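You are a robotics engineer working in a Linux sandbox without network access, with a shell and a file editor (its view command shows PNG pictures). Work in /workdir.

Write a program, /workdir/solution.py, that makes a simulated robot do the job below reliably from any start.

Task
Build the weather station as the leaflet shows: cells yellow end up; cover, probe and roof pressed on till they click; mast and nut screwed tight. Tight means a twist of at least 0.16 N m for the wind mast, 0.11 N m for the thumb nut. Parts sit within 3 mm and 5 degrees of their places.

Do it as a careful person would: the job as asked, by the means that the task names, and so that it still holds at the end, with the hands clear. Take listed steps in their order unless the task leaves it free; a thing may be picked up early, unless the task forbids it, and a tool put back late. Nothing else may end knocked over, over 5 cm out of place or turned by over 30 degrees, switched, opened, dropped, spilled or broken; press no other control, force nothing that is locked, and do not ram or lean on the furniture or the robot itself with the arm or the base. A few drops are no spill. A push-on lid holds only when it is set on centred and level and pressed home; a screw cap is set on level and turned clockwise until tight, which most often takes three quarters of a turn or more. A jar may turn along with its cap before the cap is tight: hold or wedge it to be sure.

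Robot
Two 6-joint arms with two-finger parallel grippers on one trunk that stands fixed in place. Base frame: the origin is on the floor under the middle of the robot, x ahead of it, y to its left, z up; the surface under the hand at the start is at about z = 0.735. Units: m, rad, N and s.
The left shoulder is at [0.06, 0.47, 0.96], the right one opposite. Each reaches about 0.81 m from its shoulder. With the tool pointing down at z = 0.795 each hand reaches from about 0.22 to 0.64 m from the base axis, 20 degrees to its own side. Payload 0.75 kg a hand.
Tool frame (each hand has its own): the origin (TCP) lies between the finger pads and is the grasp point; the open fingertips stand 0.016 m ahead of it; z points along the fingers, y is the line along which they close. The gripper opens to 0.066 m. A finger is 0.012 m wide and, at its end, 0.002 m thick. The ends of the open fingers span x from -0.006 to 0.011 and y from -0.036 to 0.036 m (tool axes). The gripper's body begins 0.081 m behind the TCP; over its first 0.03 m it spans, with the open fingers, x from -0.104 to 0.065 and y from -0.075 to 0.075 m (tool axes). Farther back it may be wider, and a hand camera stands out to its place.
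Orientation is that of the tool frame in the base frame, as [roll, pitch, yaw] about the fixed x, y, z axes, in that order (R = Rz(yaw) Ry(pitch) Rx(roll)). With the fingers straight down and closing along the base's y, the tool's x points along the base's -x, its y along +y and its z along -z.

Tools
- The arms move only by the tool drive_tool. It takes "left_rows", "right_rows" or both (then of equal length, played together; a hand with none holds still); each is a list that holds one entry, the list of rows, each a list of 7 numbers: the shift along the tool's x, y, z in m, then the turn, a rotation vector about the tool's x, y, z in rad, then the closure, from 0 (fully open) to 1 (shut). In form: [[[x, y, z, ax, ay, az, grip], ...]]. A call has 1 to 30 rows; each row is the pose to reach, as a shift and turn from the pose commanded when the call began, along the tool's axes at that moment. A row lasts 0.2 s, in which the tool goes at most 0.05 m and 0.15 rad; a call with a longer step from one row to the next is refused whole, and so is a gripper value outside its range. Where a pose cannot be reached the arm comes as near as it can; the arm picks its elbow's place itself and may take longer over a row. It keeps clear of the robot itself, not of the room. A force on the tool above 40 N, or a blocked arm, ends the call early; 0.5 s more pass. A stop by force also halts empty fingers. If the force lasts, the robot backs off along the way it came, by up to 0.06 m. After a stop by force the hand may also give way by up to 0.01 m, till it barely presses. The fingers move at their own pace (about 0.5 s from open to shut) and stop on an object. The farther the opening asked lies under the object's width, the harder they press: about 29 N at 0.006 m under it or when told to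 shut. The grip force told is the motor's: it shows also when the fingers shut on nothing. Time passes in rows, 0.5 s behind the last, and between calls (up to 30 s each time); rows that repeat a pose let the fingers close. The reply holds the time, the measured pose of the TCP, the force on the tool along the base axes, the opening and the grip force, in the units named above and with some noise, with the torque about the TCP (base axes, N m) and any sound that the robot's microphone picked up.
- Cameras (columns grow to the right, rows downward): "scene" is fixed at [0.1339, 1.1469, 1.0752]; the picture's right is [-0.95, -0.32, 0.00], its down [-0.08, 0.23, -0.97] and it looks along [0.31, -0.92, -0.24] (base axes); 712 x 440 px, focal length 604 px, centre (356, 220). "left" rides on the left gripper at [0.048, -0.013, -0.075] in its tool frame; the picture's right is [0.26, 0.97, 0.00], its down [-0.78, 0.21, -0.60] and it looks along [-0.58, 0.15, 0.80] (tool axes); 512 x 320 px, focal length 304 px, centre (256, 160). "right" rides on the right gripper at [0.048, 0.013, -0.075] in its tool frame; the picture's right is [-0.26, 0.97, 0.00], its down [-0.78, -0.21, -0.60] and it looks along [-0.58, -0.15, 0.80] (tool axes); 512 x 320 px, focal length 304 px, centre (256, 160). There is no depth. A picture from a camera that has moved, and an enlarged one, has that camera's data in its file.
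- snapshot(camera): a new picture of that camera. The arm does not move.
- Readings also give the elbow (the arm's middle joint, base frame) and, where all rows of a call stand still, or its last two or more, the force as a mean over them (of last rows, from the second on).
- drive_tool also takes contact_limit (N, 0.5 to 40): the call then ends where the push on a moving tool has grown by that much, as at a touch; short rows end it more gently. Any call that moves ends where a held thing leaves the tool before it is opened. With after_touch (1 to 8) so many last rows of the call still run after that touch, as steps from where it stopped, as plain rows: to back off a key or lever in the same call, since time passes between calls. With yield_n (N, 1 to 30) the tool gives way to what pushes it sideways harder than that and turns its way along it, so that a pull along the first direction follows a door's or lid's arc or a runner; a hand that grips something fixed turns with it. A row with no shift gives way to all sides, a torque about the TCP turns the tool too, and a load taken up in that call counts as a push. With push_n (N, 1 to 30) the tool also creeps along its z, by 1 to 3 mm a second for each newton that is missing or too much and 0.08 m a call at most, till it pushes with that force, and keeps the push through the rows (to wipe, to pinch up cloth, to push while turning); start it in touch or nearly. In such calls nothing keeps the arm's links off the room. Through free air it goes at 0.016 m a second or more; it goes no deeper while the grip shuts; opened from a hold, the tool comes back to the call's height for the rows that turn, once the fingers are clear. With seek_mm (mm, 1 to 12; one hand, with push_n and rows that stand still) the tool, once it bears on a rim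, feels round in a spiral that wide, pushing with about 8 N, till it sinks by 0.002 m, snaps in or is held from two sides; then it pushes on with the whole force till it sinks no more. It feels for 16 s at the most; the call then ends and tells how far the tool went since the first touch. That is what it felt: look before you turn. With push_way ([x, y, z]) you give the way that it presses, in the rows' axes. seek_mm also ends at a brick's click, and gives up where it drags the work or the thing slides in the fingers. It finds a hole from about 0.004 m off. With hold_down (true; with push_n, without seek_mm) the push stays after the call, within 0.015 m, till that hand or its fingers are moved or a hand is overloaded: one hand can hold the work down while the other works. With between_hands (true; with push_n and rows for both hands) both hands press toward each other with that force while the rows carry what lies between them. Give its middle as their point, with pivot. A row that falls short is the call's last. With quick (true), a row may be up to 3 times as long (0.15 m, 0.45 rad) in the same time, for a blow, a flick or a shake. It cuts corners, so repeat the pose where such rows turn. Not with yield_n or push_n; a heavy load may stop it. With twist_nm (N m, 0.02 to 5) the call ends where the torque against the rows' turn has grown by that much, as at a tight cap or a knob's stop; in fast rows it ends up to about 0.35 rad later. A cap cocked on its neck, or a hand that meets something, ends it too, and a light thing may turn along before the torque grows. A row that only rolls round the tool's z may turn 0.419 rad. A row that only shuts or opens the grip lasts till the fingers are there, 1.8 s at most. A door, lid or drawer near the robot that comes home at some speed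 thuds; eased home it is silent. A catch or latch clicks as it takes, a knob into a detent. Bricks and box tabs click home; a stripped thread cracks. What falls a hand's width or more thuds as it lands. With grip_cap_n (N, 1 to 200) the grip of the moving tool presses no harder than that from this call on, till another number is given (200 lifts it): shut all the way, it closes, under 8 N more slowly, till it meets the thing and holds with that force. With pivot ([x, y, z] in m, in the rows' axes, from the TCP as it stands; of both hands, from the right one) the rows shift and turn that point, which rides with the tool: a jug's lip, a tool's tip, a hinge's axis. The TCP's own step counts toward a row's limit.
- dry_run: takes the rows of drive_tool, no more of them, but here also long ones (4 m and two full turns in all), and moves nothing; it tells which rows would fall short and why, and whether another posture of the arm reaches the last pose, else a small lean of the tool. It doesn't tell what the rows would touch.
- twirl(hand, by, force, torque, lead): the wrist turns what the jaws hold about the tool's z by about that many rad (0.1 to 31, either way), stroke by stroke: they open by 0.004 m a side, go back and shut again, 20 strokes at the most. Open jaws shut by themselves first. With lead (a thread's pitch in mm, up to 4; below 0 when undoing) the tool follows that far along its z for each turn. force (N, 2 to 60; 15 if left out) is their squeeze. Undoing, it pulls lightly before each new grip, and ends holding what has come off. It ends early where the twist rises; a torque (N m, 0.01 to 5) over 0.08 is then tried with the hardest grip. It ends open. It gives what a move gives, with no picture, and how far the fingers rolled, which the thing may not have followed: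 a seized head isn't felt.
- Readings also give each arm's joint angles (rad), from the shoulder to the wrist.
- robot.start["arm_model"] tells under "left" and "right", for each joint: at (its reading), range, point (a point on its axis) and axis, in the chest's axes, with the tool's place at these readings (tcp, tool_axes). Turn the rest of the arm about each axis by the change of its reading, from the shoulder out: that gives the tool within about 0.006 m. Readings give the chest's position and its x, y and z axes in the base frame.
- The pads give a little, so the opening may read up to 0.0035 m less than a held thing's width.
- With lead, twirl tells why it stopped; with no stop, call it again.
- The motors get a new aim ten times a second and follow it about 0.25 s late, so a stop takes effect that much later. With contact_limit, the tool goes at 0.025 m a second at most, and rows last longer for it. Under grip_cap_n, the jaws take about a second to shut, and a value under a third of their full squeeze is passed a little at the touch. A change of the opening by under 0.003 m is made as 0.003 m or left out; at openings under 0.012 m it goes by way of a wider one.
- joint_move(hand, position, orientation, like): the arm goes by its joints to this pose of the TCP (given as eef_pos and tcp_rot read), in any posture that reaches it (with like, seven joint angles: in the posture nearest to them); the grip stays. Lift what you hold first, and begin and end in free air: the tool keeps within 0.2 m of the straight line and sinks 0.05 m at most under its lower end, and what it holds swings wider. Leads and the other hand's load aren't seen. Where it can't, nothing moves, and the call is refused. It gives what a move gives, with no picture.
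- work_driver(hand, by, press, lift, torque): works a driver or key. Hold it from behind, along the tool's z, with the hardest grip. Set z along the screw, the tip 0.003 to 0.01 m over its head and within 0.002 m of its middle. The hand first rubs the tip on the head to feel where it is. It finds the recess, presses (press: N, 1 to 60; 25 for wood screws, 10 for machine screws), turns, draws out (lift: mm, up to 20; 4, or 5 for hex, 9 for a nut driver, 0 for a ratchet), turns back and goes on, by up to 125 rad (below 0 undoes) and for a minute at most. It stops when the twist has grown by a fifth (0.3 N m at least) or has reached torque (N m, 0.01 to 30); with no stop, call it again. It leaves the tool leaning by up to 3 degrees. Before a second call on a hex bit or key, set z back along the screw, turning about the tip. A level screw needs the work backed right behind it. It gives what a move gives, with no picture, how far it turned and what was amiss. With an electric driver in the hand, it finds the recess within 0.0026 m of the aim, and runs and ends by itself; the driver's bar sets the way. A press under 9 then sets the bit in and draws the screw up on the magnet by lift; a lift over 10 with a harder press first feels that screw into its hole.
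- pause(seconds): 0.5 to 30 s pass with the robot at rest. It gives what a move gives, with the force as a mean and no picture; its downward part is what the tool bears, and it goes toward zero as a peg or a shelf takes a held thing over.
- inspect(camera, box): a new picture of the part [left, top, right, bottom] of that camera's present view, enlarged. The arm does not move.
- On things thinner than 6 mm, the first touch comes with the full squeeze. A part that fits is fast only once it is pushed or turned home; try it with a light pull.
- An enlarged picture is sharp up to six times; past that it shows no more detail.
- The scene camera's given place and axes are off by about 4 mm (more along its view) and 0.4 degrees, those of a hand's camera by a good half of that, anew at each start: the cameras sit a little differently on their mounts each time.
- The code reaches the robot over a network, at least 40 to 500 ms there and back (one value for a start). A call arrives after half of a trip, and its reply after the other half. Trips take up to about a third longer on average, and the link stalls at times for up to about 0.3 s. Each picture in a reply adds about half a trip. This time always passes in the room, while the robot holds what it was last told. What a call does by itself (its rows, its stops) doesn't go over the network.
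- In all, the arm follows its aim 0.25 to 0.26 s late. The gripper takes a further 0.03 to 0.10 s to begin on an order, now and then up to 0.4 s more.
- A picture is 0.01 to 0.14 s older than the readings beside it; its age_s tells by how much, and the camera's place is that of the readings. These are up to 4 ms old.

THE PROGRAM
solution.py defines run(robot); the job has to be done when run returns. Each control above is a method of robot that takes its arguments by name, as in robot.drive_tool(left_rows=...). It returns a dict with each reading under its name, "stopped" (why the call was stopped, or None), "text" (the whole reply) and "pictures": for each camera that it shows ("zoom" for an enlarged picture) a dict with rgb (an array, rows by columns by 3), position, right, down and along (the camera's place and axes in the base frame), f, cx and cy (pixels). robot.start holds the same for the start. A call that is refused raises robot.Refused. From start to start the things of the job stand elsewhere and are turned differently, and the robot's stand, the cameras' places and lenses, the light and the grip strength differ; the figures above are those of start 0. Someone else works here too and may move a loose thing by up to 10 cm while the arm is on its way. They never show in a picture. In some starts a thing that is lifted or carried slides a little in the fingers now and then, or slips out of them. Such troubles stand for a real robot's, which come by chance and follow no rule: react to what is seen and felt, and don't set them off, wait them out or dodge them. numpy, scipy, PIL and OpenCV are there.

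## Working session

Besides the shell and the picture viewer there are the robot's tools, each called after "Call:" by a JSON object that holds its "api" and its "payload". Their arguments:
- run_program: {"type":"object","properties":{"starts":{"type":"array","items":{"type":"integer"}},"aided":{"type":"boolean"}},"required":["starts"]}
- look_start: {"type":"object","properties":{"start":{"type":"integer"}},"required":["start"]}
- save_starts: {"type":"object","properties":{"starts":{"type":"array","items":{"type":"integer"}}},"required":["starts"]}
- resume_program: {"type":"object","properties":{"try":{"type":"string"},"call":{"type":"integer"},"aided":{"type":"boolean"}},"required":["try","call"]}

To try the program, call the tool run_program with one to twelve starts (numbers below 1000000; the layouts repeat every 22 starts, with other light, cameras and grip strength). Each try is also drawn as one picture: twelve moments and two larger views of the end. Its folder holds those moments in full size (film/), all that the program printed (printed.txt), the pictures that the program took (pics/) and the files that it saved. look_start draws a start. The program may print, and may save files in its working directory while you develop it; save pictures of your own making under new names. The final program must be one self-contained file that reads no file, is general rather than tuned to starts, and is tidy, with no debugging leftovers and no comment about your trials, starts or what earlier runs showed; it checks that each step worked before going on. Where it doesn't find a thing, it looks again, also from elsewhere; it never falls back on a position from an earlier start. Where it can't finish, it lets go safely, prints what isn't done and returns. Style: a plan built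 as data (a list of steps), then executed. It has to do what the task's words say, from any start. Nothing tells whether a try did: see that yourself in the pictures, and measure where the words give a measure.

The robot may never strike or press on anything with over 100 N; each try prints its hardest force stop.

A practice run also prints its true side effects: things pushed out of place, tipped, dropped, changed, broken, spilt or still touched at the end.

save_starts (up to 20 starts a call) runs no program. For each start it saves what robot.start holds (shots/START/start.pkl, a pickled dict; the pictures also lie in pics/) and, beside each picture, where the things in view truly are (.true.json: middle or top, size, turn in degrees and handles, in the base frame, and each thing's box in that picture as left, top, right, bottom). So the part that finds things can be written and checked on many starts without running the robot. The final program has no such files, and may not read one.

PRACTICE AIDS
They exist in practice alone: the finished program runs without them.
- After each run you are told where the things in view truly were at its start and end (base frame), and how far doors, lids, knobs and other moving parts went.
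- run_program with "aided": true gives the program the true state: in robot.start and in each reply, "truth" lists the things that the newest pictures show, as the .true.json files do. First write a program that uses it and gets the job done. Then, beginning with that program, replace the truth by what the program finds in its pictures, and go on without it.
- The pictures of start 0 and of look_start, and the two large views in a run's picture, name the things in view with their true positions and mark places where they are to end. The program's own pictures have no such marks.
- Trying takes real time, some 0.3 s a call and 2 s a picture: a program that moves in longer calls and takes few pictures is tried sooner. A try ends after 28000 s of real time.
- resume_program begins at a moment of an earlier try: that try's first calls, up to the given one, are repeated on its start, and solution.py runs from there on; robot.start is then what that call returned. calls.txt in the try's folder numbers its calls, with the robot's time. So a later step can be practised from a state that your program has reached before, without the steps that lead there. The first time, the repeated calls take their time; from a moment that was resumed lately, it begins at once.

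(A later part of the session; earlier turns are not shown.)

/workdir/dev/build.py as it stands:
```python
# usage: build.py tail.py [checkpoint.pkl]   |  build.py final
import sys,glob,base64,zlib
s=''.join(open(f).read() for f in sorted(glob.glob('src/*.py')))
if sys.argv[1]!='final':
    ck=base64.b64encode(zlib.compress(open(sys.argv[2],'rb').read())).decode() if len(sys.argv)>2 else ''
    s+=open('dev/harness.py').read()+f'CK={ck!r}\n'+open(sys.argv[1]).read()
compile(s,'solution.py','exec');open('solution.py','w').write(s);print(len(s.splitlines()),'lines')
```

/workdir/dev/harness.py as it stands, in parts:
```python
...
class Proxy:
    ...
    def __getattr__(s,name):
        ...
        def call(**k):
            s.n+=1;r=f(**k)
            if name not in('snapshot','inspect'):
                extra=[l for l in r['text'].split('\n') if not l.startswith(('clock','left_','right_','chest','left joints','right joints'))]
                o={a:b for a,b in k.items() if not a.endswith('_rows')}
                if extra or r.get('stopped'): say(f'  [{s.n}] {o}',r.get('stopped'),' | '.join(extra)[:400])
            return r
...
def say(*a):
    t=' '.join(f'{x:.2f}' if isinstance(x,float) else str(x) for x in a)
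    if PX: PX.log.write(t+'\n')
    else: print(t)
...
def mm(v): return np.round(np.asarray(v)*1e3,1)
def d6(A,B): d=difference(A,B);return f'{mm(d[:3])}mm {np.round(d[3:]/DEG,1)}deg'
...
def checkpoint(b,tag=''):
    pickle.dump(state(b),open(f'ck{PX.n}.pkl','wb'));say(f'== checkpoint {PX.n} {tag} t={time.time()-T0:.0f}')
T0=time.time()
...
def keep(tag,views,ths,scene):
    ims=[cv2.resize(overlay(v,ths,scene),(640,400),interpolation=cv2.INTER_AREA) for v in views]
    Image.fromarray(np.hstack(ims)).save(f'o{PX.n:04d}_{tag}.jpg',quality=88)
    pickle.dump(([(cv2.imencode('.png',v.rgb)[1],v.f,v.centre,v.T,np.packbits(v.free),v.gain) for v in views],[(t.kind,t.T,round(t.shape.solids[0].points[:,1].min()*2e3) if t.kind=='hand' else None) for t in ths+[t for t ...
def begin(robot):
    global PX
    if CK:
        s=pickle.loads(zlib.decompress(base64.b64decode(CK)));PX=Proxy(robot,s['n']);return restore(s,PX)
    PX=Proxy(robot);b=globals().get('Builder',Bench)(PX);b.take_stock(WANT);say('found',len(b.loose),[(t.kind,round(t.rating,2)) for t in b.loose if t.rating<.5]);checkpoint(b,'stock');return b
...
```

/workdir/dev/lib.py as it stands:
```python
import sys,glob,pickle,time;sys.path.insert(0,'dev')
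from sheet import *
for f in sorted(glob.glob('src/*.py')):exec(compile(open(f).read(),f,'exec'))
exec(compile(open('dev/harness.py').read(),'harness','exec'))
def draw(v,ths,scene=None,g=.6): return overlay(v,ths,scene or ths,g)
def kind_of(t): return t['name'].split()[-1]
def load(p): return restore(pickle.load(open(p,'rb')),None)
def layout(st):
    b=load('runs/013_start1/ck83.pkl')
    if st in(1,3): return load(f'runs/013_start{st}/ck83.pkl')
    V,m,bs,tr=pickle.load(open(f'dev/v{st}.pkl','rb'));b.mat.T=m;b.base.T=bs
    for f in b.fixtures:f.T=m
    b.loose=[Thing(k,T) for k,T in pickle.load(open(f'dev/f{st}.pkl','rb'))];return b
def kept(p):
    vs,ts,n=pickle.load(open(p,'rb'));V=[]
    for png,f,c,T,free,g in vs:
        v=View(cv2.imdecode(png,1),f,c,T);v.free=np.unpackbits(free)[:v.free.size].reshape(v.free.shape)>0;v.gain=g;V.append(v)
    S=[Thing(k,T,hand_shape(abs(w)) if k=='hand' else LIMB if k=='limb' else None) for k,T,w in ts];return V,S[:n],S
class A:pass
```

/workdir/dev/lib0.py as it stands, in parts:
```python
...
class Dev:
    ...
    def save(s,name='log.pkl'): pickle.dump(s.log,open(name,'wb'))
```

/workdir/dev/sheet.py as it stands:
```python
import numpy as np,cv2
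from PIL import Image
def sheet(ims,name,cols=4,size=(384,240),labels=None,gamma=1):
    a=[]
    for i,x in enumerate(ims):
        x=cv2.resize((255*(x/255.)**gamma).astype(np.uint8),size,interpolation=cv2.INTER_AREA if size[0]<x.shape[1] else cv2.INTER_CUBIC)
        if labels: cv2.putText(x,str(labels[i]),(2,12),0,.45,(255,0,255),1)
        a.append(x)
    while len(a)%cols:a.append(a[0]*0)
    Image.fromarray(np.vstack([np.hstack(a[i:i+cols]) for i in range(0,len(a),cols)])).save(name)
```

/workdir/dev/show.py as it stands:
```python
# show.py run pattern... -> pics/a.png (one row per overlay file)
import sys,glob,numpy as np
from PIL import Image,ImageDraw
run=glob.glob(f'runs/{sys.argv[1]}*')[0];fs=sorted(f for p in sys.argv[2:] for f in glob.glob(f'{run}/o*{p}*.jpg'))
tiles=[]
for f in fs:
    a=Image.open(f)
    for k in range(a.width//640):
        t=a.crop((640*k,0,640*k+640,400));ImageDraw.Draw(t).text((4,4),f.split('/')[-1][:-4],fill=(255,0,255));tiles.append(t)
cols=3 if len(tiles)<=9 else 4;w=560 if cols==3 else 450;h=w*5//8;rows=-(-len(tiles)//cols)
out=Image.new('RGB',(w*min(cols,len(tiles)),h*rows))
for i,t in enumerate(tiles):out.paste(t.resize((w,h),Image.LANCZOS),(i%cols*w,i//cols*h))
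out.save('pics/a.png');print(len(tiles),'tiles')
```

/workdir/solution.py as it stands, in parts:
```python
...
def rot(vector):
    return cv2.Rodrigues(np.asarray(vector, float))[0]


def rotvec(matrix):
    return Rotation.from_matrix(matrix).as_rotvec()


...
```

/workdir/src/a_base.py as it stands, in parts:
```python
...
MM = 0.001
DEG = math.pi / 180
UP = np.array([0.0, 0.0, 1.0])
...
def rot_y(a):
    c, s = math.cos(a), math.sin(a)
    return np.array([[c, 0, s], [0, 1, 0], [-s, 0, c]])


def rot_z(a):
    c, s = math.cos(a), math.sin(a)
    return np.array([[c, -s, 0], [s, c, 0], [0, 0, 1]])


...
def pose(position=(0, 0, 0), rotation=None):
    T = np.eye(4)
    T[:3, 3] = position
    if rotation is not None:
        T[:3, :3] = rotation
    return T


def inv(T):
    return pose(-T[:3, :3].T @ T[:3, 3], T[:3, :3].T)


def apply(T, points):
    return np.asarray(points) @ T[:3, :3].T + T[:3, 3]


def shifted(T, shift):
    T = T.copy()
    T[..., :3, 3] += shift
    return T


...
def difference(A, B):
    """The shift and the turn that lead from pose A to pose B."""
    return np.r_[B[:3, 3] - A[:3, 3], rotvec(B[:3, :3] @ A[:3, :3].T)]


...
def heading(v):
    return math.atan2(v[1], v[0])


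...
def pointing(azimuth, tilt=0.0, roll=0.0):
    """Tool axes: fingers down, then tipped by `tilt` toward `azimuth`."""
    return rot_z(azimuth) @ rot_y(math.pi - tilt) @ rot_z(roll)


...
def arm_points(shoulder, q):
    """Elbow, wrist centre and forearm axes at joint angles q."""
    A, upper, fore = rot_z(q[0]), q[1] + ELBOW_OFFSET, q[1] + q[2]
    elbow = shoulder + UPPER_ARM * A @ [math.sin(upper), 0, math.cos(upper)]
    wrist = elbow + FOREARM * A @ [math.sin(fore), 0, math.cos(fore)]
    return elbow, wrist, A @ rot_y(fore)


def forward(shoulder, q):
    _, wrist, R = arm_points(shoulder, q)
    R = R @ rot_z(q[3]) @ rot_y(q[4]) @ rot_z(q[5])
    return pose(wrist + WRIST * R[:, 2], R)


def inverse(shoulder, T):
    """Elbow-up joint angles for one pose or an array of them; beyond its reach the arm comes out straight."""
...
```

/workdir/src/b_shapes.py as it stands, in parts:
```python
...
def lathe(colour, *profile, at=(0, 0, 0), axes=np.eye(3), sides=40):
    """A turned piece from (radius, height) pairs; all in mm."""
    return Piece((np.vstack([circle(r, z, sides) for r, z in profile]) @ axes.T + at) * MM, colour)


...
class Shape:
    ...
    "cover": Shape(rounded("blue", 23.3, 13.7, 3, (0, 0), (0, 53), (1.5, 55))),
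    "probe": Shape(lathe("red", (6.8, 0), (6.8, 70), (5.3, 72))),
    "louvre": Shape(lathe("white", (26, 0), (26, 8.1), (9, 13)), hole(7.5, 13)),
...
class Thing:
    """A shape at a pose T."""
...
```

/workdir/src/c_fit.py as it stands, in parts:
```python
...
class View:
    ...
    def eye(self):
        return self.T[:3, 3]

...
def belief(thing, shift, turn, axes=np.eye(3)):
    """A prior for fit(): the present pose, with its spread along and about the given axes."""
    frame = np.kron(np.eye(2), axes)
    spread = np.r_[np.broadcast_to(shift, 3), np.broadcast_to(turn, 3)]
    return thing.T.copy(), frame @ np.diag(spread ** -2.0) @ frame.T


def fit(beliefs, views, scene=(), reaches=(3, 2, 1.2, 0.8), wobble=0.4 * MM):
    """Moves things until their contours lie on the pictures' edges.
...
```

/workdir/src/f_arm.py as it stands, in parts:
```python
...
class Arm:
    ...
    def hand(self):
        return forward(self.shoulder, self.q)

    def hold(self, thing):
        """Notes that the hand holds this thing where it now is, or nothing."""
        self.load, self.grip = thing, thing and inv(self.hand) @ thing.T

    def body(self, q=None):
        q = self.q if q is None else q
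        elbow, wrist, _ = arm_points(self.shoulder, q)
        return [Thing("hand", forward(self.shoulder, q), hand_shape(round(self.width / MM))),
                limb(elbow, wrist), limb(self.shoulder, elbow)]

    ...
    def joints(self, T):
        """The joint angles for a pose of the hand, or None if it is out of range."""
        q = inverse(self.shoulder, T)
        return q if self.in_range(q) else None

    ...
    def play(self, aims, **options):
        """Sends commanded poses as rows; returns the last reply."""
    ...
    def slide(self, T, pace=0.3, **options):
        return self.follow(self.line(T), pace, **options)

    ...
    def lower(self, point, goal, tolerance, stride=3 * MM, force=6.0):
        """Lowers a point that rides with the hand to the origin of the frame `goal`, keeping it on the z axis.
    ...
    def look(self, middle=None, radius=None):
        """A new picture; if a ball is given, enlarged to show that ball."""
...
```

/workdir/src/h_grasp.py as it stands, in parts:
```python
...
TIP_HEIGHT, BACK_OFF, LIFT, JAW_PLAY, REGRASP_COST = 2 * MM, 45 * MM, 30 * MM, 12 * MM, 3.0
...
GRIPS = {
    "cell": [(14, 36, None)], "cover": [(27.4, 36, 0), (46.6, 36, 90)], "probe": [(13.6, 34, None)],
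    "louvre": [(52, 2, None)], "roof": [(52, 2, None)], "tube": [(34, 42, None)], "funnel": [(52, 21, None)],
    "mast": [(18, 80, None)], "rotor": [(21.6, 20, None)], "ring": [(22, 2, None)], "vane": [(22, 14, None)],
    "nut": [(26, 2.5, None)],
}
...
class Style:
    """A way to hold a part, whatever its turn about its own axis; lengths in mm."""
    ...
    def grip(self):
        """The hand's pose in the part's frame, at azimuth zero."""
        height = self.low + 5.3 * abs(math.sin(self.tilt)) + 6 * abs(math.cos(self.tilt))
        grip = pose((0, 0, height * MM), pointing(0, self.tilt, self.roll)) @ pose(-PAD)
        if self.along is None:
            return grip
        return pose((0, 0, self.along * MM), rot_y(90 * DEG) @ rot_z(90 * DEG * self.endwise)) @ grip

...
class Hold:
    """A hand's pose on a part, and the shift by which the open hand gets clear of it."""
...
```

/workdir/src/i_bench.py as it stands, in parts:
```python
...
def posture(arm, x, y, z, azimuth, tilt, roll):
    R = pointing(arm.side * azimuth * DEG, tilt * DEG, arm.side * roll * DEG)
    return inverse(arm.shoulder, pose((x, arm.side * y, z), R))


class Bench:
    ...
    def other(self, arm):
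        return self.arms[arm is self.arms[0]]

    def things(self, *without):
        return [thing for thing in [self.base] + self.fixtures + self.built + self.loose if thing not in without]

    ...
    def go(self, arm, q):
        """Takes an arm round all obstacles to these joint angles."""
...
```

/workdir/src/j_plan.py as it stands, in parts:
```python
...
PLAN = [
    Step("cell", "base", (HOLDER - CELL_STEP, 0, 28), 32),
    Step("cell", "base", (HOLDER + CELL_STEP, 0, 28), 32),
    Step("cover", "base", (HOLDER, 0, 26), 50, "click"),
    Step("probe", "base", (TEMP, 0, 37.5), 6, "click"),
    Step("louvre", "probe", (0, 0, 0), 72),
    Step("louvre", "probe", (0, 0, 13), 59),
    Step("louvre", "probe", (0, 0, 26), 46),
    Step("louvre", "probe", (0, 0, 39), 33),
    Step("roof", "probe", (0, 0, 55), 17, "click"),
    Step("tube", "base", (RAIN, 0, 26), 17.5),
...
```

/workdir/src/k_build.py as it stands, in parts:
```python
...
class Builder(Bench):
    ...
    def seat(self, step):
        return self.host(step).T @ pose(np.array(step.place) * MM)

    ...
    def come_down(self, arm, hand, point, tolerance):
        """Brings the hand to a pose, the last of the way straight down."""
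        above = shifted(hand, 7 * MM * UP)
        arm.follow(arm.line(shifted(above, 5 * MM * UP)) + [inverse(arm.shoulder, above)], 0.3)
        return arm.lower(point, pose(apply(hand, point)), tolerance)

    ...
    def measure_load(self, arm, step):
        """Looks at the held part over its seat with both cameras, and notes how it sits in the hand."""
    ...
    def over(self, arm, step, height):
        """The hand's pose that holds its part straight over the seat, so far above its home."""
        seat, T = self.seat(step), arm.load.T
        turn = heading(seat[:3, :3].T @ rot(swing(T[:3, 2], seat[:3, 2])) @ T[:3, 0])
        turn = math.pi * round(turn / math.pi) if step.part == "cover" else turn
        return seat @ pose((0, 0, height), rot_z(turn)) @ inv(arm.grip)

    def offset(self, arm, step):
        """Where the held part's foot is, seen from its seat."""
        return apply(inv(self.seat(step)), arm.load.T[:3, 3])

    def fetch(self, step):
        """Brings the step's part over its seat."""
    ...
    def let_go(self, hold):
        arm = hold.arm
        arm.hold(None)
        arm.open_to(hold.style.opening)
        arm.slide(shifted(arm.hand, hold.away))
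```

```bash
cd /workdir && cut -c1-200 runs/017_start3/log.txt; python3 dev/show.py 017 look pre under; cat > dev/e2.py <<'E'
exec(open('dev/lib.py').read())
def axes(sh,q):
    el,wr,R=arm_points(sh,q);A=rot_z(q[0]);R4=R@rot_z(q[3]);R5=R4@rot_y(q[4])
    return [(sh,UP),(sh,A[:,1]),(el,A[:,1]),(wr,R[:,2]),(wr,R4[:,1]),(wr,R5[:,2])]
rows=[]
for r in sys.argv[1:]:
  for n,name,sh,aim,read,F,M,w in pickle.load(open(glob.glob(f'runs/{r}*/motion.pkl')[0],'rb')):
    q=inverse(sh,read);c=inverse(sh,aim)
    tau=[a@(np.cross(read[:3,3]-p,F)+M) for p,a in axes(sh,q)]
    rows.append(np.r_[n,(c-q)*1e3,tau])
rows=np.array(rows);print(rows[:40])
for j in range(6):
    x,y=rows[:,1+j]*1e-3,rows[:,7+j];k=np.polyfit(x,y,1);print(j+1,k,np.std(y-np.polyval(k,x)),np.std(y))
E
python3 dev/e2.py 017
```

```text
  [271] {} None stops so far: 1, the hardest at 40 N
  [272] {} None stops so far: 1, the hardest at 40 N
== checkpoint 272 done t=248
  [273] {} None stops so far: 1, the hardest at 40 N
  [274] {} None stops so far: 1, the hardest at 40 N
  [275] {} None stops so far: 1, the hardest at 40 N
  [277] {} None stops so far: 1, the hardest at 40 N
  [278] {} None stops so far: 1, the hardest at 40 N
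examine probe (0.9770114942528736, 85) 0.96 [ 0.3 -1.8 -0.3]mm [-0.1 -0.4  2.8]deg
hold left 20.00 Style(tilt=0.3490658503988659, roll=0, span=13.6, low=34, azimuth=None, along=None, endwise=False) 0.23 direct
  [280] {} None stops so far: 1, the hardest at 40 N
  [281] {} None stops so far: 1, the hardest at 40 N
pre (0.9, 36) 0.92 [-0.   0.4 -0. ]mm [-0. -0.  0.]deg
  [283] {} None stops so far: 1, the hardest at 40 N
    low [-4.  -2.2  1.4] push 0.00
  [284] {} None stops so far: 1, the hardest at 40 N
    low [-1.1 -0.7 -0. ] push -0.76
  [285] {} None stops so far: 1, the hardest at 40 N
    low [-0.8 -0.8 -0.3] push -0.72
  [286] {} None stops so far: 1, the hardest at 40 N
    low [0.1 0.5 0.4] push -1.37
at [-0.2 -0.5 -0.4]mm [ 0.1 -0.6  0.4]deg
  [287] {} None stops so far: 1, the hardest at 40 N
width 12.60 13.60 [-0.  -0.4 -0.3]mm [ 0.1 -0.7  0.4]deg
  [288] {} None stops so far: 1, the hardest at 40 N
lifted 12.60
  [289] {} None stops so far: 1, the hardest at 40 N
== checkpoint 289 hover t=287
  [290] {} None stops so far: 1, the hardest at 40 N
  [291] {} None stops so far: 1, the hardest at 40 N
  [292] {} None stops so far: 1, the hardest at 40 N
  [294] {} None stops so far: 1, the hardest at 40 N
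  [295] {} None stops so far: 1, the hardest at 40 N
== checkpoint 296 under t=316
5 tiles
[[271.    -0.45   0.95   3.58  -6.21  -0.29   6.84  -0.06  -0.6   -0.23  -0.09   0.31  -0.12]
 [272.    -2.36 -21.1   10.15 -10.44   6.27   3.37  -1.48   3.03  -1.55   0.36  -2.3    0.09]
 [273.    19.42   8.62   0.52 -22.4    6.    17.28   0.08  -0.07  -2.76   0.17  -1.93  -0.01]
 [274.    -2.73 -21.48  11.32  -0.9    5.84  -4.87  -1.21   2.99  -1.04   0.25  -1.94   0.11]
 [275.    -1.62  13.84  10.48   4.4   12.01   4.62  -0.35  -2.19  -1.56   0.54   0.06  -0.07]
 [278.     7.37  -1.99  11.12  10.12 -10.     7.42  -0.91  -2.33  -0.18   0.16   1.02   0.06]
 [280.     7.37  -1.99  11.12  10.12 -10.     7.42  -1.13  -2.17   0.62   0.5    1.53   0.02]
 [281.     0.34 -26.95   1.79  14.95  -8.7   -2.35   0.55   3.76   1.62   0.07   0.19  -0.08]
 [283.     2.83   4.22   3.72  16.26  -1.64 -12.25  -0.29  -0.15   2.05  -0.15   1.79  -0.08]
 [284.     3.6    3.51  -0.71  13.69   6.6  -10.11  -0.49   0.77   4.14  -0.07   2.73  -0.02]
 [285.     4.96   3.97  -2.71  13.16   8.23  -8.53  -0.37   0.75   3.99  -0.06   2.63  -0.06]
 [286.     3.5    4.82  -1.83  13.72   6.38 -10.16  -0.66   1.14   4.2   -0.02   2.67   0.02]
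 [287.     3.93   4.12  -0.34  12.81   3.69  -8.04  -0.52   1.1    3.95  -0.07   2.49  -0.05]
 [288.     3.45 -30.41   5.18  12.07  -1.37  -3.65  -0.09   4.17   1.86  -0.06  -0.15  -0.04]
 [289.     1.66 -23.01  10.3    8.52   2.2   -9.02  -0.31   1.02  -3.13   0.01  -2.99  -0.03]
 [290.     0.47 -28.75   5.38   4.11   1.72  -2.78  -0.3    3.64   1.43  -0.16  -0.48   0.04]
 [292.    -2.03  17.88 -29.55  13.91  -9.71 -16.16  -2.79  -2.37   0.83   0.86   3.84   0.07]
 [295.    -5.45  18.77  16.64  -1.88  -7.11  -8.62  -0.53  -1.9   -1.42   0.48   0.9    0.  ]]
1 [37.83 -0.7 ] 0.6797422620014975 0.7092091767508755
2 [-113.48    0.12] 1.2080893949424771 2.185164310014892
3 [-96.47   1.07] 2.1109212092250567 2.309601489330474
4 [-4.65  0.18] 0.2786098423749075 0.28263643258876014
5 [-68.13   0.61] 1.8575142492490515 1.9153868180469034
6 [-0.05 -0.01] 0.0623556599319336 0.06235690459584546
```

View /workdir/pics/a.png

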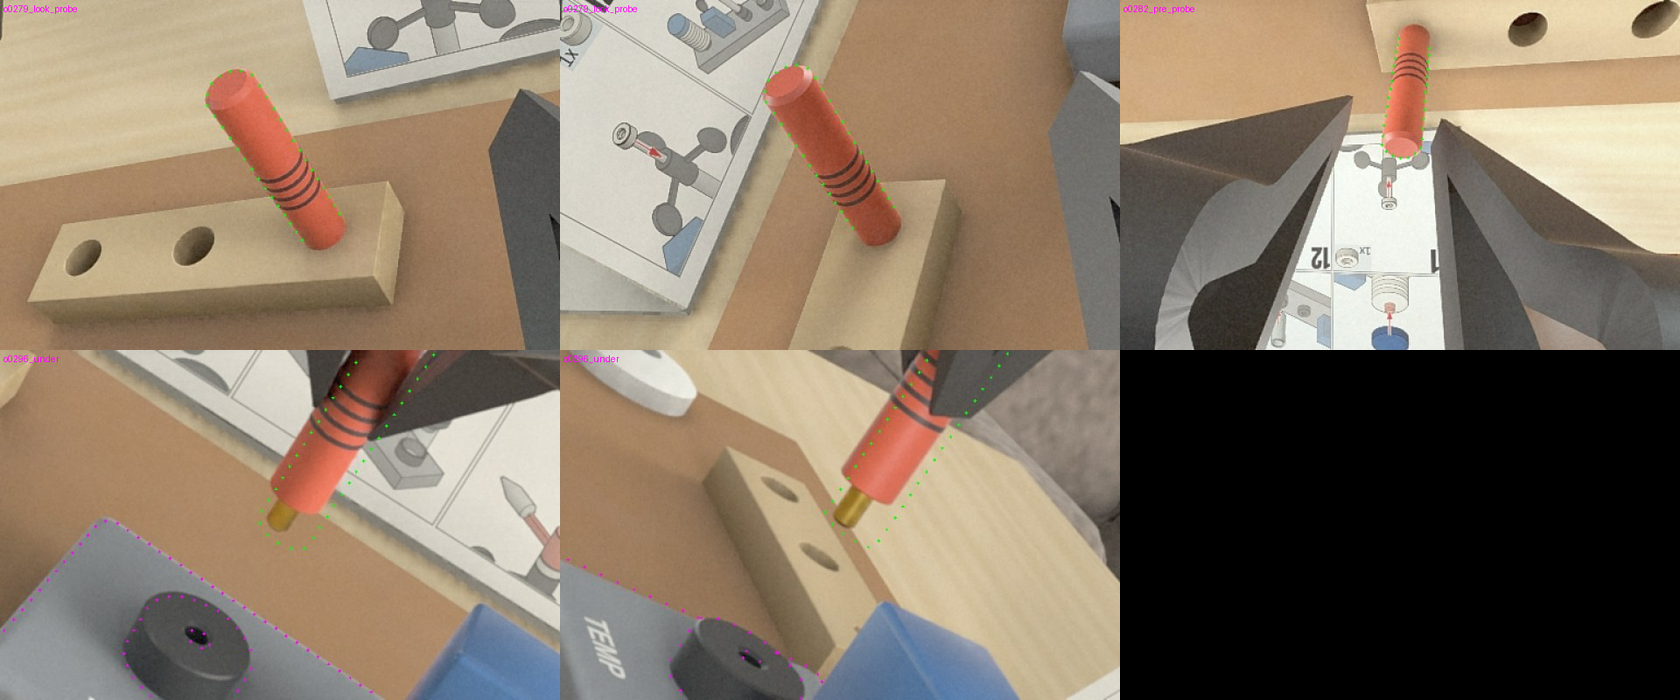

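```bash
cd /workdir && cat > dev/e3.py <<'E'
exec(open('dev/lib.py').read())
log=pickle.load(open('runs/011_start1/log.pkl','rb'));sh=load('runs/013_start1/ck83.pkl').arms[0].shoulder
for L in log:
    c,q,F=L[:,:6],L[:,6:12],L[:,12:15];q0=q.mean(0);A=rot_z(q0[0]);Fl=F@A;el,wr,_=arm_points(sh,q0);tcp=forward(sh,q0)[:3,3]
    print('elbow',(el-sh)@A,'wrist',(wr-sh)@A,'tcp',(tcp-sh)@A)
    lead=(c-q);X=np.c_[lead[:,:3],np.ones(len(L))];K=np.linalg.lstsq(X,Fl,rcond=None)[0];print(' dF/dlead (r,t,z) per joint',K[:3].round(0).tolist(),'res',(Fl-X@K).std(0))
    for nm,p in(('wrist',wr),('tcp',tcp)):
        J=np.array([np.cross(UP,p-sh),np.cross(A[:,1],p-sh),np.cross(A[:,1],p-el)]);tau=F@J.T
        K=np.linalg.lstsq(X,tau,rcond=None)[0];print('  ',nm,K[:3].round(0).tolist(),(tau-X@K).std(0),np.ptp(tau,axis=0))
E
OMP_NUM_THREADS=1 python3 dev/e3.py
```

```text
elbow [ 0.21 -0.    0.22] wrist [ 0.47 -0.    0.06] tcp [ 0.57 -0.07 -0.1 ]
 dF/dlead (r,t,z) per joint [[380.0, -109.0, -149.0], [-363.0, -8.0, 322.0], [315.0, 23.0, 91.0]] res [3.13 0.57 0.76]
   wrist [[-51.0, 91.0, -24.0], [-4.0, -170.0, -22.0], [11.0, -25.0, -74.0]] [0.27 0.34 0.6 ] [1.41 5.88 3.03]
   tcp [[-35.0, 47.0, -68.0], [-30.0, -147.0, 1.0], [35.0, -83.0, -132.0]] [0.43 0.6  1.11] [2.59 6.96 5.02]
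elbow [0.21 0.   0.22] wrist [0.47 0.   0.06] tcp [ 0.57 -0.07 -0.1 ]
 dF/dlead (r,t,z) per joint [[591.0, -137.0, -35.0], [-475.0, -2.0, 316.0], [623.0, -1.0, 95.0]] res [3.08 0.52 0.77]
   wrist [[-64.0, 49.0, -87.0], [-1.0, -174.0, -3.0], [-0.0, -10.0, -125.0]] [0.24 0.33 0.61] [1.05 6.49 3.77]
   tcp [[-36.0, -39.0, -176.0], [-35.0, -133.0, 38.0], [44.0, -116.0, -232.0]] [0.41 0.63 1.12] [2.24 8.06 5.98]
elbow [ 0.21 -0.    0.22] wrist [0.47 0.   0.06] tcp [ 0.57 -0.07 -0.1 ]
 dF/dlead (r,t,z) per joint [[672.0, 23.0, 152.0], [-545.0, -33.0, 280.0], [512.0, 32.0, 96.0]] res [3.65 0.73 0.71]
   wrist [[11.0, -33.0, -147.0], [-15.0, -161.0, 18.0], [15.0, -16.0, -107.0]] [0.34 0.36 0.64] [1.84 5.87 3.89]
   tcp [[61.0, -153.0, -268.0], [-57.0, -105.0, 74.0], [55.0, -105.0, -197.0]] [0.55 0.58 1.22] [2.97 7.28 6.74]
elbow [0.27 0.   0.15] wrist [ 0.55 -0.    0.05] tcp [ 0.68 -0.01 -0.11]
 dF/dlead (r,t,z) per joint [[1619.0, -46.0, 94.0], [-616.0, -14.0, 247.0], [959.0, -11.0, 110.0]] res [4.84 0.49 0.81]
   wrist [[-25.0, 24.0, -193.0], [-7.0, -164.0, -6.0], [-6.0, -16.0, -129.0]] [0.27 0.39 0.64] [1.33 7.38 3.95]
   tcp [[-10.0, -235.0, -452.0], [-17.0, -102.0, 56.0], [5.0, -176.0, -290.0]] [0.33 0.92 1.43] [1.9  8.98 7.61]
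elbow [0.07 0.   0.3 ] wrist [0.29 0.   0.09] tcp [ 0.33  0.05 -0.1 ]
 dF/dlead (r,t,z) per joint [[-99.0, -47.0, 66.0], [-389.0, -14.0, 407.0], [642.0, -6.0, 191.0]] res [2.18 0.52 0.82]
   wrist [[-14.0, -27.0, 7.0], [-4.0, -150.0, -4.0], [-2.0, -0.0, -176.0]] [0.15 0.31 0.48] [0.69 3.95 3.49]
   tcp [[-10.0, -11.0, 23.0], [16.0, -94.0, 51.0], [-36.0, -129.0, -305.0]] [0.21 0.34 0.88] [1.17 4.51 6.05]
```

```bash
cd /workdir && sed -i 's/"probe": Shape(lathe("red", (6.8, 0), (6.8, 70), (5.3, 72))),/"probe": Shape(lathe("red", (6.8, 10), (6.8, 70), (5.3, 72)), lathe("steel", (2.8, 0), (2.8, 10), sides=20)),/' src/b_shapes.py && sed -i "s/'left joints','right joints'/'left joints','right joints','stops so far'/" dev/harness.py && cat > dev/e4.py <<'E'
exec(open('dev/lib.py').read())
V,ths,S=kept(glob.glob('runs/017_start3/o*under.pkl')[0]);th=ths[0];b=load('runs/017_start3/ck296.pkl');arm=b.arms[0];T0=th.T.copy()
S=S+arm.body()
print(fit({th:belief(th,3*MM,.1)},V,S,(8,6,5,3,2,1.2,.8,.5)),d6(inv(arm.hand)@T0,inv(arm.hand)@th.T))
for r in (2.6,2.8,3):
    pin=Thing('p',th.T.copy(),Shape(lathe("yellow",(r,0),(r,14))));print(r,fit({pin:belief(pin,1*MM,.001)},V,[th],(3,2,1,.5,.3),1e-5)[pin],mm((inv(th.T)@pin.T)[:3,3]))
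Image.fromarray(np.hstack([draw(v,[th],S) for v in V])).save('pics/a.png')
E
OMP_NUM_THREADS=1 python3 dev/e4.py
```

```text
{<__main__.Thing object at 0x7faa32ef1d30>: (0.9487179487179487, 74)} [ 1.   2.2 -0.6]mm [ 0.2  0.5 -0. ]deg
2.6 (0.8289473684210527, 63) [-0.1 -0.2  0.5]
2.8 (0.9210526315789473, 70) [-0.1  0.1  0.7]
3 (0.8441558441558441, 65) [0.1 0.2 0.9]
```

```bash
cd /workdir && sed -i 's/Step("probe", "base", (TEMP, 0, 37.5), 6, "click")/Step("probe", "base", (TEMP, 0, 27.5), 10, "click")/; s/(HOLDER - CELL_STEP, 0, 28), 32/(HOLDER - CELL_STEP, 0, 26.5), 33.5/; s/(HOLDER + CELL_STEP, 0, 28), 32/(HOLDER + CELL_STEP, 0, 26.5), 33.5/' src/j_plan.py && python3 - <<'E'
s=open('src/j_plan.py').read()
s=s.replace('(0, 0, 0), 72)','(0, 0, 10), 62)').replace('(0, 0, 13), 59)','(0, 0, 23), 49)').replace('(0, 0, 26), 46)','(0, 0, 36), 36)').replace('(0, 0, 39), 33)','(0, 0, 49), 23)').replace('(0, 0, 55), 17,','(0, 0, 62), 10,')
open('src/j_plan.py','w').write(s)
E
cat > dev/x_common.py <<'E'
STIFF=np.array([43,265,227,10,37,10.])
def enter(b,arm,step):
    foot=arm.grip[:3,3];seat=b.seat(step)
    b.come_down(arm,b.over(arm,step,(step.travel+3)*MM),foot,.5*MM)
    say('aligned',mm(b.offset(arm,step)));checkpoint(b,'aligned')
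    r=arm.lower(foot,seat@pose((0,0,(step.travel-4)*MM)),.8*MM,2*MM);say('entered',r,mm(b.offset(arm,step)))
    return r
def slopes(arm,point):
    q=arm.q;p=apply(forward(arm.shoulder,q),point)
    return np.array([(apply(forward(arm.shoulder,q+d),point)-p)/1e-4 for d in 1e-4*np.eye(6)])
def press(b,arm,step,top=27):
    q0,c0=arm.q,inverse(arm.shoulder,arm.aim);S=slopes(arm,arm.grip[:3,3])[:,2];F0=arm.force;H=arm.hand
    for f in np.arange(3,top+1,3):
        r=arm.play([forward(arm.shoulder,c0-f*S/STIFF)]*3)
        say('  press',f,mm(b.offset(arm,step)),'dF',(arm.force-F0)@rot_z(q0[0]),'M',arm.torque,'dq',mm(arm.q-q0),'dc',mm(-f*S/STIFF))
        if r['stopped'] or 'heard' in r['text']:break
    arm.play([forward(arm.shoulder,c0)]*2);say('  eased',mm(b.offset(arm,step)),'dq',mm(arm.q-q0))
def finish(b,hold,step):
    arm=hold.arm;th=arm.load;b.let_go(hold);b.loose.remove(th);b.built.append(th)
    w=b.other(arm);v=[w.look(th.middle,th.shape.radius+.015),arm.look()];T=th.T.copy();S=b.things()+arm.body()
    say('after',fit({th:belief(th,3*MM,.02),b.base:belief(b.base,.3*MM,.001)},v,S,(5,3,2,1),MM)[th],d6(b.seat(step),th.T));keep('done_'+th.kind,v,[th,b.base],S)
    R=b.seat(step)[:3,:3];th.T=b.seat(step)@pose((0,0,apply(inv(b.seat(step)),th.T[:3,3])[2]),rot_z(heading(R.T@th.T[:3,0])))
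    checkpoint(b,'done')
def held(b):
    arm=[a for a in b.arms if a.load][0];return Hold(0,arm,Style(0,0,GRIPS[arm.load.kind][0][0],0,0),None,-BACK_OFF*arm.hand[:3,2])
E
cat > dev/t_exp.py <<'E'
def run(robot):
    b=begin(robot);hold=held(b);arm=hold.arm
    for step in PLAN[3:5]:
        if step.part!='probe':hold=b.fetch(step);arm=hold.arm;checkpoint(b,'hover')
        b.measure_load(arm,step);say('offset',mm(b.offset(arm,step)));checkpoint(b,'measured')
        if not enter(b,arm,step):return
        r=arm.lower(arm.grip[:3,3],b.seat(step)@pose((0,0,-.003)),1.2*MM,4*MM,4);say('down',r,mm(b.offset(arm,step)));checkpoint(b,'down')
        if step.finish=='click':press(b,arm,step)
        finish(b,hold,step)
E
sed -i "s|open('dev/harness.py').read()+f'CK|open('dev/harness.py').read()+open('dev/x_common.py').read()+f'CK|" dev/build.py
python3 dev/build.py dev/t_exp.py runs/017_start3/ck289.pkl
```

```text
1920 lines
```

Call:
{"api": "resume_program", "payload": {"try": "017_start3", "call": 289}}

```text
start 3: the program ran to its end; ended at 682 s after 16 calls; force stops 0; side effects: station probe is still touched; picture: runs/018_start3/film.png
truly, at the start (base frame, m): penlight cell middle [0.518, 0.328, 0.769], turned -157.0 degrees; penlight cell middle [0.474, 0.366, 0.769], turned -62.0 degrees; shield louvre middle [0.447, 0.087, 0.75], turned -163.0 degrees; shield louvre middle [0.418, 0.461, 0.75], turned 91.0 degrees; shield louvre middle [0.601, 0.455, 0.75], turned 52.0 degrees; shield louvre middle [0.446, 0.201, 0.75], turned 16.0 degrees; rain tube middle [0.479, -0.199, 0.779], turned 137.0 degrees; rain funnel middle [0.494, -0.323, 0.76], turned -20.0 degrees; cup rotor middle [0.691, -0.322, 0.759], turned 17.0 degrees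; spacer ring middle [0.588, -0.214, 0.748], turned 78.0 degrees; wind vane middle [0.645, -0.126, 0.764], turned -90.0 degrees; cell cover middle [0.692, 0.418, 0.758], turned -114.0 degrees; temperature probe middle [0.63, 0.265, 0.786], turned -90.0 degrees; shield roof middle [0.492, 0.474, 0.753], turned -70.0 degrees; wind mast middle [0.54, -0.175, 0.834], turned -90.0 degrees; thumb nut middle [0.509, -0.417, 0.743], turned -78.0 degrees
truly, at the end (base frame, m): shield louvre middle [0.448, 0.087, 0.75], turned -163.0 degrees; shield louvre middle [0.419, 0.461, 0.75], turned 91.0 degrees; shield louvre middle [0.602, 0.455, 0.75], turned 52.0 degrees; shield louvre middle [0.447, 0.201, 0.75], turned 16.0 degrees; rain tube middle [0.48, -0.199, 0.779], turned 137.0 degrees; rain funnel middle [0.495, -0.323, 0.76], turned -20.0 degrees; cup rotor middle [0.691, -0.323, 0.759], turned 17.0 degrees; spacer ring middle [0.589, -0.214, 0.748], turned 77.0 degrees; wind vane middle [0.646, -0.126, 0.764], turned -90.0 degrees; cell cover middle [0.541, 0.084, 0.799], turned 90.0 degrees; temperature probe middle [0.543, 0.158, 0.817], turned -62.0 degrees; shield roof middle [0.493, 0.474, 0.753], turned -70.0 degrees; wind mast middle [0.541, -0.175, 0.834], turned -90.0 degrees; thumb nut middle [0.509, -0.417, 0.743], turned -78.0 degrees; weather station base middle [0.541, 0.049, 0.774], turned -90.0 degrees; cork work board middle [0.541, 0.05, 0.747], turned -90.0 degrees
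```

```bash
cd /workdir && cut -c1-220 runs/018_start3/log.txt; python3 dev/show.py 018 hover
```

```text
measure (0.8658536585365854, 71) (0.7916666666666666, 38) in hand [ 1.2  1.4 -0.7]mm [ 0.4  0.3 -0.2]deg base [0.1 0.  0. ]mm [-0. -0. -0.]deg host [0.1 0.  0. ]mm [-0. -0. -0.]deg
offset [ 1.7 -1.6 30.9]
== checkpoint 297 measured t=130
    low [-1.8  1.5  6. ] push 0.00
    low [-3.1  2.2 -0.1] push -2.47
    low [-1.1  1.  -0.8] push -2.77
    low [ 1.  -0.4 -0.7] push -3.64
    low [ 0.8 -0.6 -1.5] push -2.78
    low [ 0.7 -0.4 -3.1] push -0.28
aligned [0.4 0.7 9.9]
== checkpoint 303 aligned t=157
    low [0.4 0.7 3.9] push -0.28
    low [1.3 1.8 4.2] push 2.12
    low [1.6 2.5 3.8] push 9.50
entered False [1.6 2.5 9.8]
3 tiles
```

View /workdir/pics/a.png

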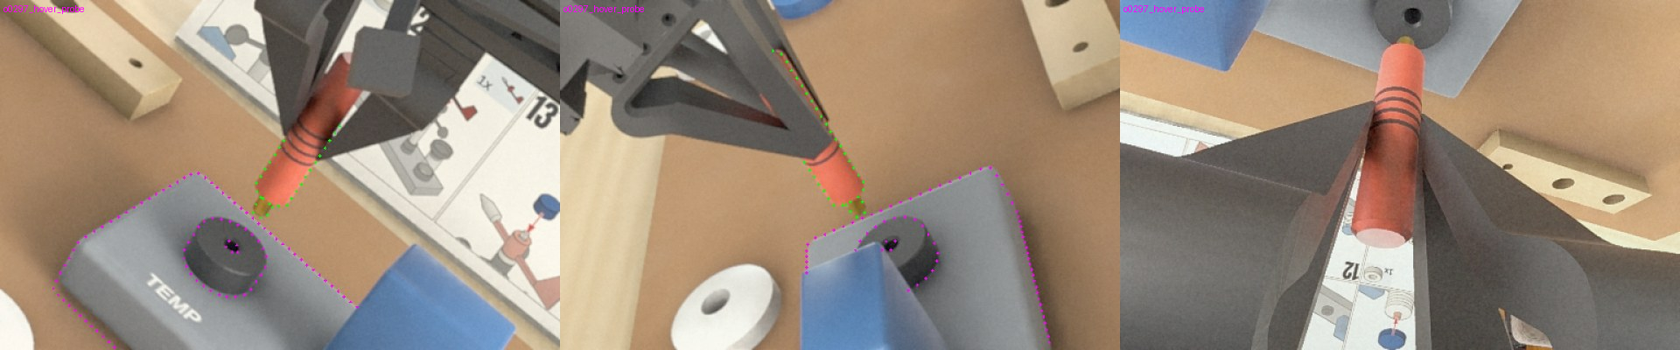

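```bash
cd /workdir && cat > dev/mot.py <<'E'
exec(open('dev/lib.py').read())
np.set_printoptions(precision=1)
prev={}
for n,name,sh,aim,read,F,M,w in pickle.load(open(glob.glob(f'runs/{sys.argv[1]}*/motion.pkl')[0],'rb')):
    q=inverse(sh,read);c=inverse(sh,aim);el,wr,_=arm_points(sh,q);A=rot_z(q[0]);tau=np.array([np.cross(UP,wr-sh),np.cross(A[:,1],wr-sh),np.cross(A[:,1],wr-el)])@F
    if name in prev and int(sys.argv[2])<=n<=int(sys.argv[3]):
        f=lambda v:' '.join(f'{x:6.1f}' for x in np.clip(v,-999,999))
        print(n,name[0],'dc',f((c-prev[name][0])[:5]*1e3),'| dq',f((q-prev[name][1])[:5]*1e3),'| lead',f((c-q)[:5]*1e3),'| tau',f(tau))
    prev[name]=c,q
E
python3 dev/mot.py 018 297 310;  python3 dev/mot.py 017 281 290
```

```text
299 l dc   -0.2   10.2   -8.3    0.4   -1.7 | dq   -0.4   11.5   -1.2    0.1   -0.3 | lead   -0.3   10.6   -4.1    9.2   -2.0 | tau   -0.2   -2.4    0.9
300 l dc    0.1    9.2  -17.5   -1.5    8.0 | dq    0.5    6.9  -10.0   -0.2    0.1 | lead   -0.7   13.0  -11.6    8.0    5.9 | tau    0.2   -2.0    1.1
301 l dc   -0.2    3.6   -6.9   -0.5    3.2 | dq    0.5    7.0  -13.3   -1.5    4.1 | lead   -1.4    9.6   -5.1    9.0    5.1 | tau    0.0   -1.5    1.6
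302 l dc   -0.3   -0.1    5.9    1.1   -5.6 | dq   -0.5    1.0    0.9    0.5   -1.8 | lead   -1.2    8.5   -0.1    9.6    1.3 | tau   -0.2   -1.5    0.9
303 l dc    0.0    0.1    5.7    1.0   -5.6 | dq    0.3    4.0   -2.4   -0.5    0.9 | lead   -1.5    4.5    7.9   11.1   -5.2 | tau    0.3   -2.0   -0.2
304 l dc   -0.1    1.0    5.3    1.2   -6.1 | dq   -0.1   -1.8    3.9    2.2   -9.9 | lead   -1.5    7.4    9.4   10.1   -1.4 | tau   -0.2   -1.9   -1.2
305 l dc   -0.0    0.1   12.9    2.4  -12.5 | dq   -1.1   -1.8    6.4    6.2  -10.2 | lead   -0.4    9.3   15.8    6.4   -3.7 | tau   -0.3   -4.5   -3.8
281 l dc -457.0  -67.2 -480.8  999.0 -456.8 | dq -450.0  -42.2 -471.5  999.0 -458.1 | lead    0.3  -27.0    1.8   14.9   -8.7 | tau    0.4    3.6    1.4
283 l dc    2.1  142.5  -70.3    7.0  -32.6 | dq   -0.4  111.3  -72.2    5.7  -39.7 | lead    2.8    4.2    3.7   16.3   -1.6 | tau   -0.2   -1.9    0.3
284 l dc    4.3    7.7  -15.3   -1.5    7.8 | dq    3.6    8.5  -10.8    1.0   -0.5 | lead    3.6    3.5   -0.7   13.7    6.6 | tau   -0.3   -2.0    1.4
285 l dc    1.4    2.1   -4.2   -0.5    2.1 | dq    0.0    1.7   -2.2    0.0    0.5 | lead    5.0    4.0   -2.7   13.2    8.2 | tau   -0.2   -1.9    1.4
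286 l dc    1.4    1.3   -2.6   -0.5    1.4 | dq    2.8    0.5   -3.5   -1.1    3.2 | lead    3.5    4.8   -1.8   13.7    6.4 | tau   -0.4   -1.5    1.5
287 l dc    0.0    0.0    0.0    0.0    0.0 | dq   -0.4    0.7   -1.5    0.9    2.7 | lead    3.9    4.1   -0.3   12.8    3.7 | tau   -0.4   -1.4    1.5
288 l dc   -0.0  -81.9  -19.6    2.1   58.6 | dq    0.5  -47.3  -25.1    2.8   63.7 | lead    3.4  -30.4    5.2   12.1   -1.4 | tau   -0.1    4.3    2.0
289 l dc -318.7 -100.1  133.1  300.6   87.1 | dq -316.9 -107.5  128.0  304.2   83.5 | lead    1.7  -23.0   10.3    8.5    2.2 | tau    0.3    3.9   -0.2
290 l dc   -0.0  -27.1  -30.6  -11.8   45.1 | dq    1.2  -21.3  -25.7   -7.4   45.6 | lead    0.5  -28.7    5.4    4.1    1.7 | tau   -0.1    4.1    1.9
```

```bash
cd /workdir && cat > dev/e3.py <<'E'
exec(open('dev/lib.py').read())
log=pickle.load(open('runs/011_start1/log.pkl','rb'));sh=load('runs/013_start1/ck83.pkl').arms[0].shoulder
for dp,dr in ((1e-9,1e-9),(1e-4,1e-4),(5e-4,1e-3),(1e-3,1e-9),(1e-3,1e-3),(1e-3,1e-2),(1e-9,1e-2),(1e-9,5e-3),(2e-3,1e-3)):
  out=[]
  for L in log:
    c,q,F=L[:,:6],L[:,6:12],L[:,12:15];A=[forward(sh,x) for x in c];T=A[0];cs=[c[0]]
    for a,b in zip(A,A[1:]):
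        S=inv(a)@b;T=T@pose(np.round(S[:3,3]/dp)*dp,rot(np.round(rotvec(S[:3,:3])/dr)*dr));cs.append(inverse(sh,T))
    lead=np.array(cs)-q;out.append(np.diff(lead,axis=0).std(0)*1e3)
  print(dp,dr,np.mean(out,0))
E
OMP_NUM_THREADS=1 python3 dev/e3.py; grep -n "def play" -A14 runs/011_start1/solution.py | cut -c1-160
```

```text
1e-09 1e-09 [1.68 4.05 3.18 6.04 3.47 6.43]
0.0001 0.0001 [1.69 4.05 3.19 6.04 3.48 6.43]
0.0005 0.001 [1.75 4.15 3.19 6.06 3.52 6.47]
0.001 1e-09 [1.84 4.06 3.5  6.06 3.53 6.39]
0.001 0.001 [1.85 4.08 3.47 6.03 3.5  6.37]
0.001 0.01 [ 2.26  4.11  4.05  9.57  4.85 10.4 ]
1e-09 0.01 [ 2.14  4.09  3.83  9.61  4.86 10.52]
1e-09 0.005 [1.74 4.08 3.4  6.9  3.99 7.18]
0.002 0.001 [2.09 4.86 4.5  6.17 4.15 6.81]
194:    def play(s,ps,**k):
195-        for i in range(0,len(ps),30):
196-            rows=[[*(inv(s.aim)@P)[:3,3],*rotvec((inv(s.aim)@P)[:3,:3]),s.closure] for P in ps[i:i+30]]
197-            r=s.robot.drive_tool(**{s.name+'_rows':[rows]},**k);s.take(r);s.aim=ps[i:i+30][-1]
198-            if r['stopped']: print('stopped',r['stopped']);s.aim=s.read.copy();break
199-        return r
200-    def go(s,T,hold=1):
201-        q0=inverse(s.shoulder,s.aim);q=s.joints(T)
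202-        if joint_margin(q)<0: print('limit',s.name,np.round(q,2))
203-        n=1
204-        while True:
205-            ps=[forward(s.shoulder,q0+(q-q0)*i/n) for i in range(n+1)]
206-            d=np.array([difference(a,b) for a,b in zip(ps,ps[1:])])
207-            if np.linalg.norm(d[:,:3],axis=1).max()<.045 and np.linalg.norm(d[:,3:],axis=1).max()<.14:break
208-            n+=1
```

```bash
cd /workdir && cat > dev/t_exp.py <<'E'
def trial(arm,name):
    rng=np.random.default_rng(1);T0=arm.hand;e=arm.errors[:6]
    for stepmm,fresh in ((1.5,0),(4,0),(10,0),(4,1)):
        res=[]
        for k in range(10):
            d=rng.normal(0,1*MM,3)*[1,1,0];T=shifted(T0,d)
            cs=[inverse(arm.shoulder,shifted(T,UP*h*MM))-e for h in np.arange(0,24.1,stepmm)[::-1]]
            pre=cs[0]+np.array([-.012,-.012,-.025,-.015,.015,0])
            aims=[forward(arm.shoulder,c) for c in [(inverse(arm.shoulder,arm.aim)+pre)/2,pre,pre,cs[0]]+cs+cs[-1:]]
            if fresh: arm.play(aims[:-3]);aims=aims[-3:]
            arm.play(aims);res.append(difference(T,arm.hand))
        res=np.array(res);say(name,stepmm,fresh,'mean',mm(res.mean(0)),'std',np.round(res.std(0)*1e3,2));say('    ',mm(res[:,0]),mm(res[:,1]))
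def run(robot):
    b=begin(robot);L,R=b.arms
    L.slide(shifted(L.hand,UP*.01));trial(L,'L')
    b.go(L,posture(L,.35,.35,1.0,0,20,0))
    b.go(R,R.joints(pose((.56,.015,.90),pointing(45*DEG,45*DEG))));trial(R,'R')
E
python3 dev/build.py dev/t_exp.py runs/018_start3/ck297.pkl
```

```text
1928 lines
```

Call:
{"api": "resume_program", "payload": {"try": "018_start3", "call": 297}}

```text
start 3: the program ran to its end; ended at 990 s after 104 calls; force stops 0; side effects: station probe is still touched; picture: runs/019_start3/film.png
truly, at the start (base frame, m): penlight cell middle [0.518, 0.328, 0.769], turned -157.0 degrees; penlight cell middle [0.474, 0.366, 0.769], turned -62.0 degrees; shield louvre middle [0.447, 0.087, 0.75], turned -163.0 degrees; shield louvre middle [0.418, 0.461, 0.75], turned 91.0 degrees; shield louvre middle [0.601, 0.455, 0.75], turned 52.0 degrees; shield louvre middle [0.446, 0.201, 0.75], turned 16.0 degrees; rain tube middle [0.479, -0.199, 0.779], turned 137.0 degrees; rain funnel middle [0.494, -0.323, 0.76], turned -20.0 degrees; cup rotor middle [0.691, -0.322, 0.759], turned 17.0 degrees; spacer ring middle [0.588, -0.214, 0.748], turned 78.0 degrees; wind vane middle [0.645, -0.126, 0.764], turned -90.0 degrees; cell cover middle [0.692, 0.418, 0.758], turned -114.0 degrees; temperature probe middle [0.63, 0.265, 0.786], turned -90.0 degrees; shield roof middle [0.492, 0.474, 0.753], turned -70.0 degrees; wind mast middle [0.54, -0.175, 0.834], turned -90.0 degrees; thumb nut middle [0.509, -0.417, 0.743], turned -78.0 degrees
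truly, at the end (base frame, m): shield louvre middle [0.448, 0.087, 0.75], turned -163.0 degrees; shield louvre middle [0.419, 0.461, 0.75], turned 91.0 degrees; shield louvre middle [0.602, 0.455, 0.75], turned 52.0 degrees; shield louvre middle [0.447, 0.201, 0.75], turned 16.0 degrees; rain tube middle [0.48, -0.199, 0.779], turned 137.0 degrees; rain funnel middle [0.495, -0.323, 0.76], turned -20.0 degrees; cup rotor middle [0.691, -0.323, 0.759], turned 17.0 degrees; spacer ring middle [0.589, -0.214, 0.748], turned 77.0 degrees; wind vane middle [0.646, -0.126, 0.764], turned -90.0 degrees; cell cover middle [0.541, 0.084, 0.799], turned 90.0 degrees; temperature probe middle [0.349, 0.351, 0.985], turned -66.0 degrees; shield roof middle [0.493, 0.474, 0.753], turned -70.0 degrees; wind mast middle [0.541, -0.175, 0.834], turned -90.0 degrees; thumb nut middle [0.509, -0.417, 0.743], turned -78.0 degrees; weather station base middle [0.541, 0.049, 0.774], turned -90.0 degrees; cork work board middle [0.541, 0.05, 0.747], turned -90.0 degrees
```

```bash
cd /workdir && cut -c1-220 runs/019_start3/log.txt
```

```text
L 1.50 0 mean [  0.6  -3.    7.6 -13.7  -8.6  -5.8] std [0.44 0.66 0.76 2.42 2.47 2.73]
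     [0.1 0.7 0.2 1.4 0.2 0.5 1.3 0.2 0.7 0.7] [-3.4 -3.2 -3.3 -2.8 -3.5 -3.7 -2.3 -3.2 -3.3 -1.4]
L 4 0 mean [  1.3  -3.2   7.9 -13.   -8.5  -4.7] std [0.3  0.36 0.38 1.71 2.54 3.06]
     [1.3 1.3 1.  1.1 1.  2.  0.9 1.3 1.6 1.3] [-3.5 -3.5 -2.9 -2.9 -2.8 -2.6 -3.8 -3.1 -3.5 -3.3]
L 10 0 mean [  0.5  -3.4   8.1 -14.1  -9.5  -6.6] std [0.51 0.72 0.55 3.34 1.9  2.58]
     [ 0.8  0.7  1.1  0.7  0.8  0.3 -0.8 -0.1  0.7  0.4] [-3.  -3.8 -2.8 -4.1 -1.6 -3.7 -3.6 -4.2 -3.8 -3.7]
L 4 1 mean [  0.5  -3.4   7.7 -11.6  -7.1  -4.9] std [0.34 0.59 0.73 2.96 2.57 2.68]
     [ 0.7  0.5  0.8  0.3  0.7  0.8  1.   0.1 -0.   0.1] [-3.3 -3.4 -2.6 -2.1 -3.5 -3.5 -3.5 -4.2 -3.6 -4.1]
R 1.50 0 mean [ 2.7 -1.  12.1  8.4 -8.9 -3.2] std [0.52 0.53 2.21 1.72 2.51 1.59]
     [2.9 2.3 2.  2.6 3.5 3.  1.8 2.8 3.  3.3] [-1.4 -1.3 -0.6 -1.5 -1.  -1.1  0.2 -0.5 -1.6 -1.3]
R 4 0 mean [  3.   -1.1  13.    8.2 -10.3  -3.8] std [0.39 0.48 1.37 1.84 2.71 0.74]
     [3.3 2.6 3.1 3.5 2.8 3.2 3.4 3.  2.2 3.4] [-1.2 -1.4 -1.3 -1.8 -0.7 -1.6 -1.3 -0.2 -0.4 -1.3]
R 10 0 mean [ 3.3 -1.2 11.9  7.5 -9.2 -3.7] std [0.76 0.75 2.39 2.72 2.53 1.21]
     [3.3 2.8 3.6 3.7 3.5 5.  3.1 2.3 2.2 3.2] [-1.4 -1.1 -1.  -1.3 -2.4 -1.9  0.2 -1.7 -0.1 -0.7]
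R 4 1 mean [  3.3  -0.9  13.    9.5 -10.7  -3.6] std [0.56 0.53 0.99 1.8  1.3  0.94]
     [2.9 3.1 3.5 2.9 2.1 3.1 3.8 4.  3.3 4. ] [-0.9 -1.1 -1.6 -1.6  0.1 -0.3 -1.4 -1.  -0.4 -0.9]
```

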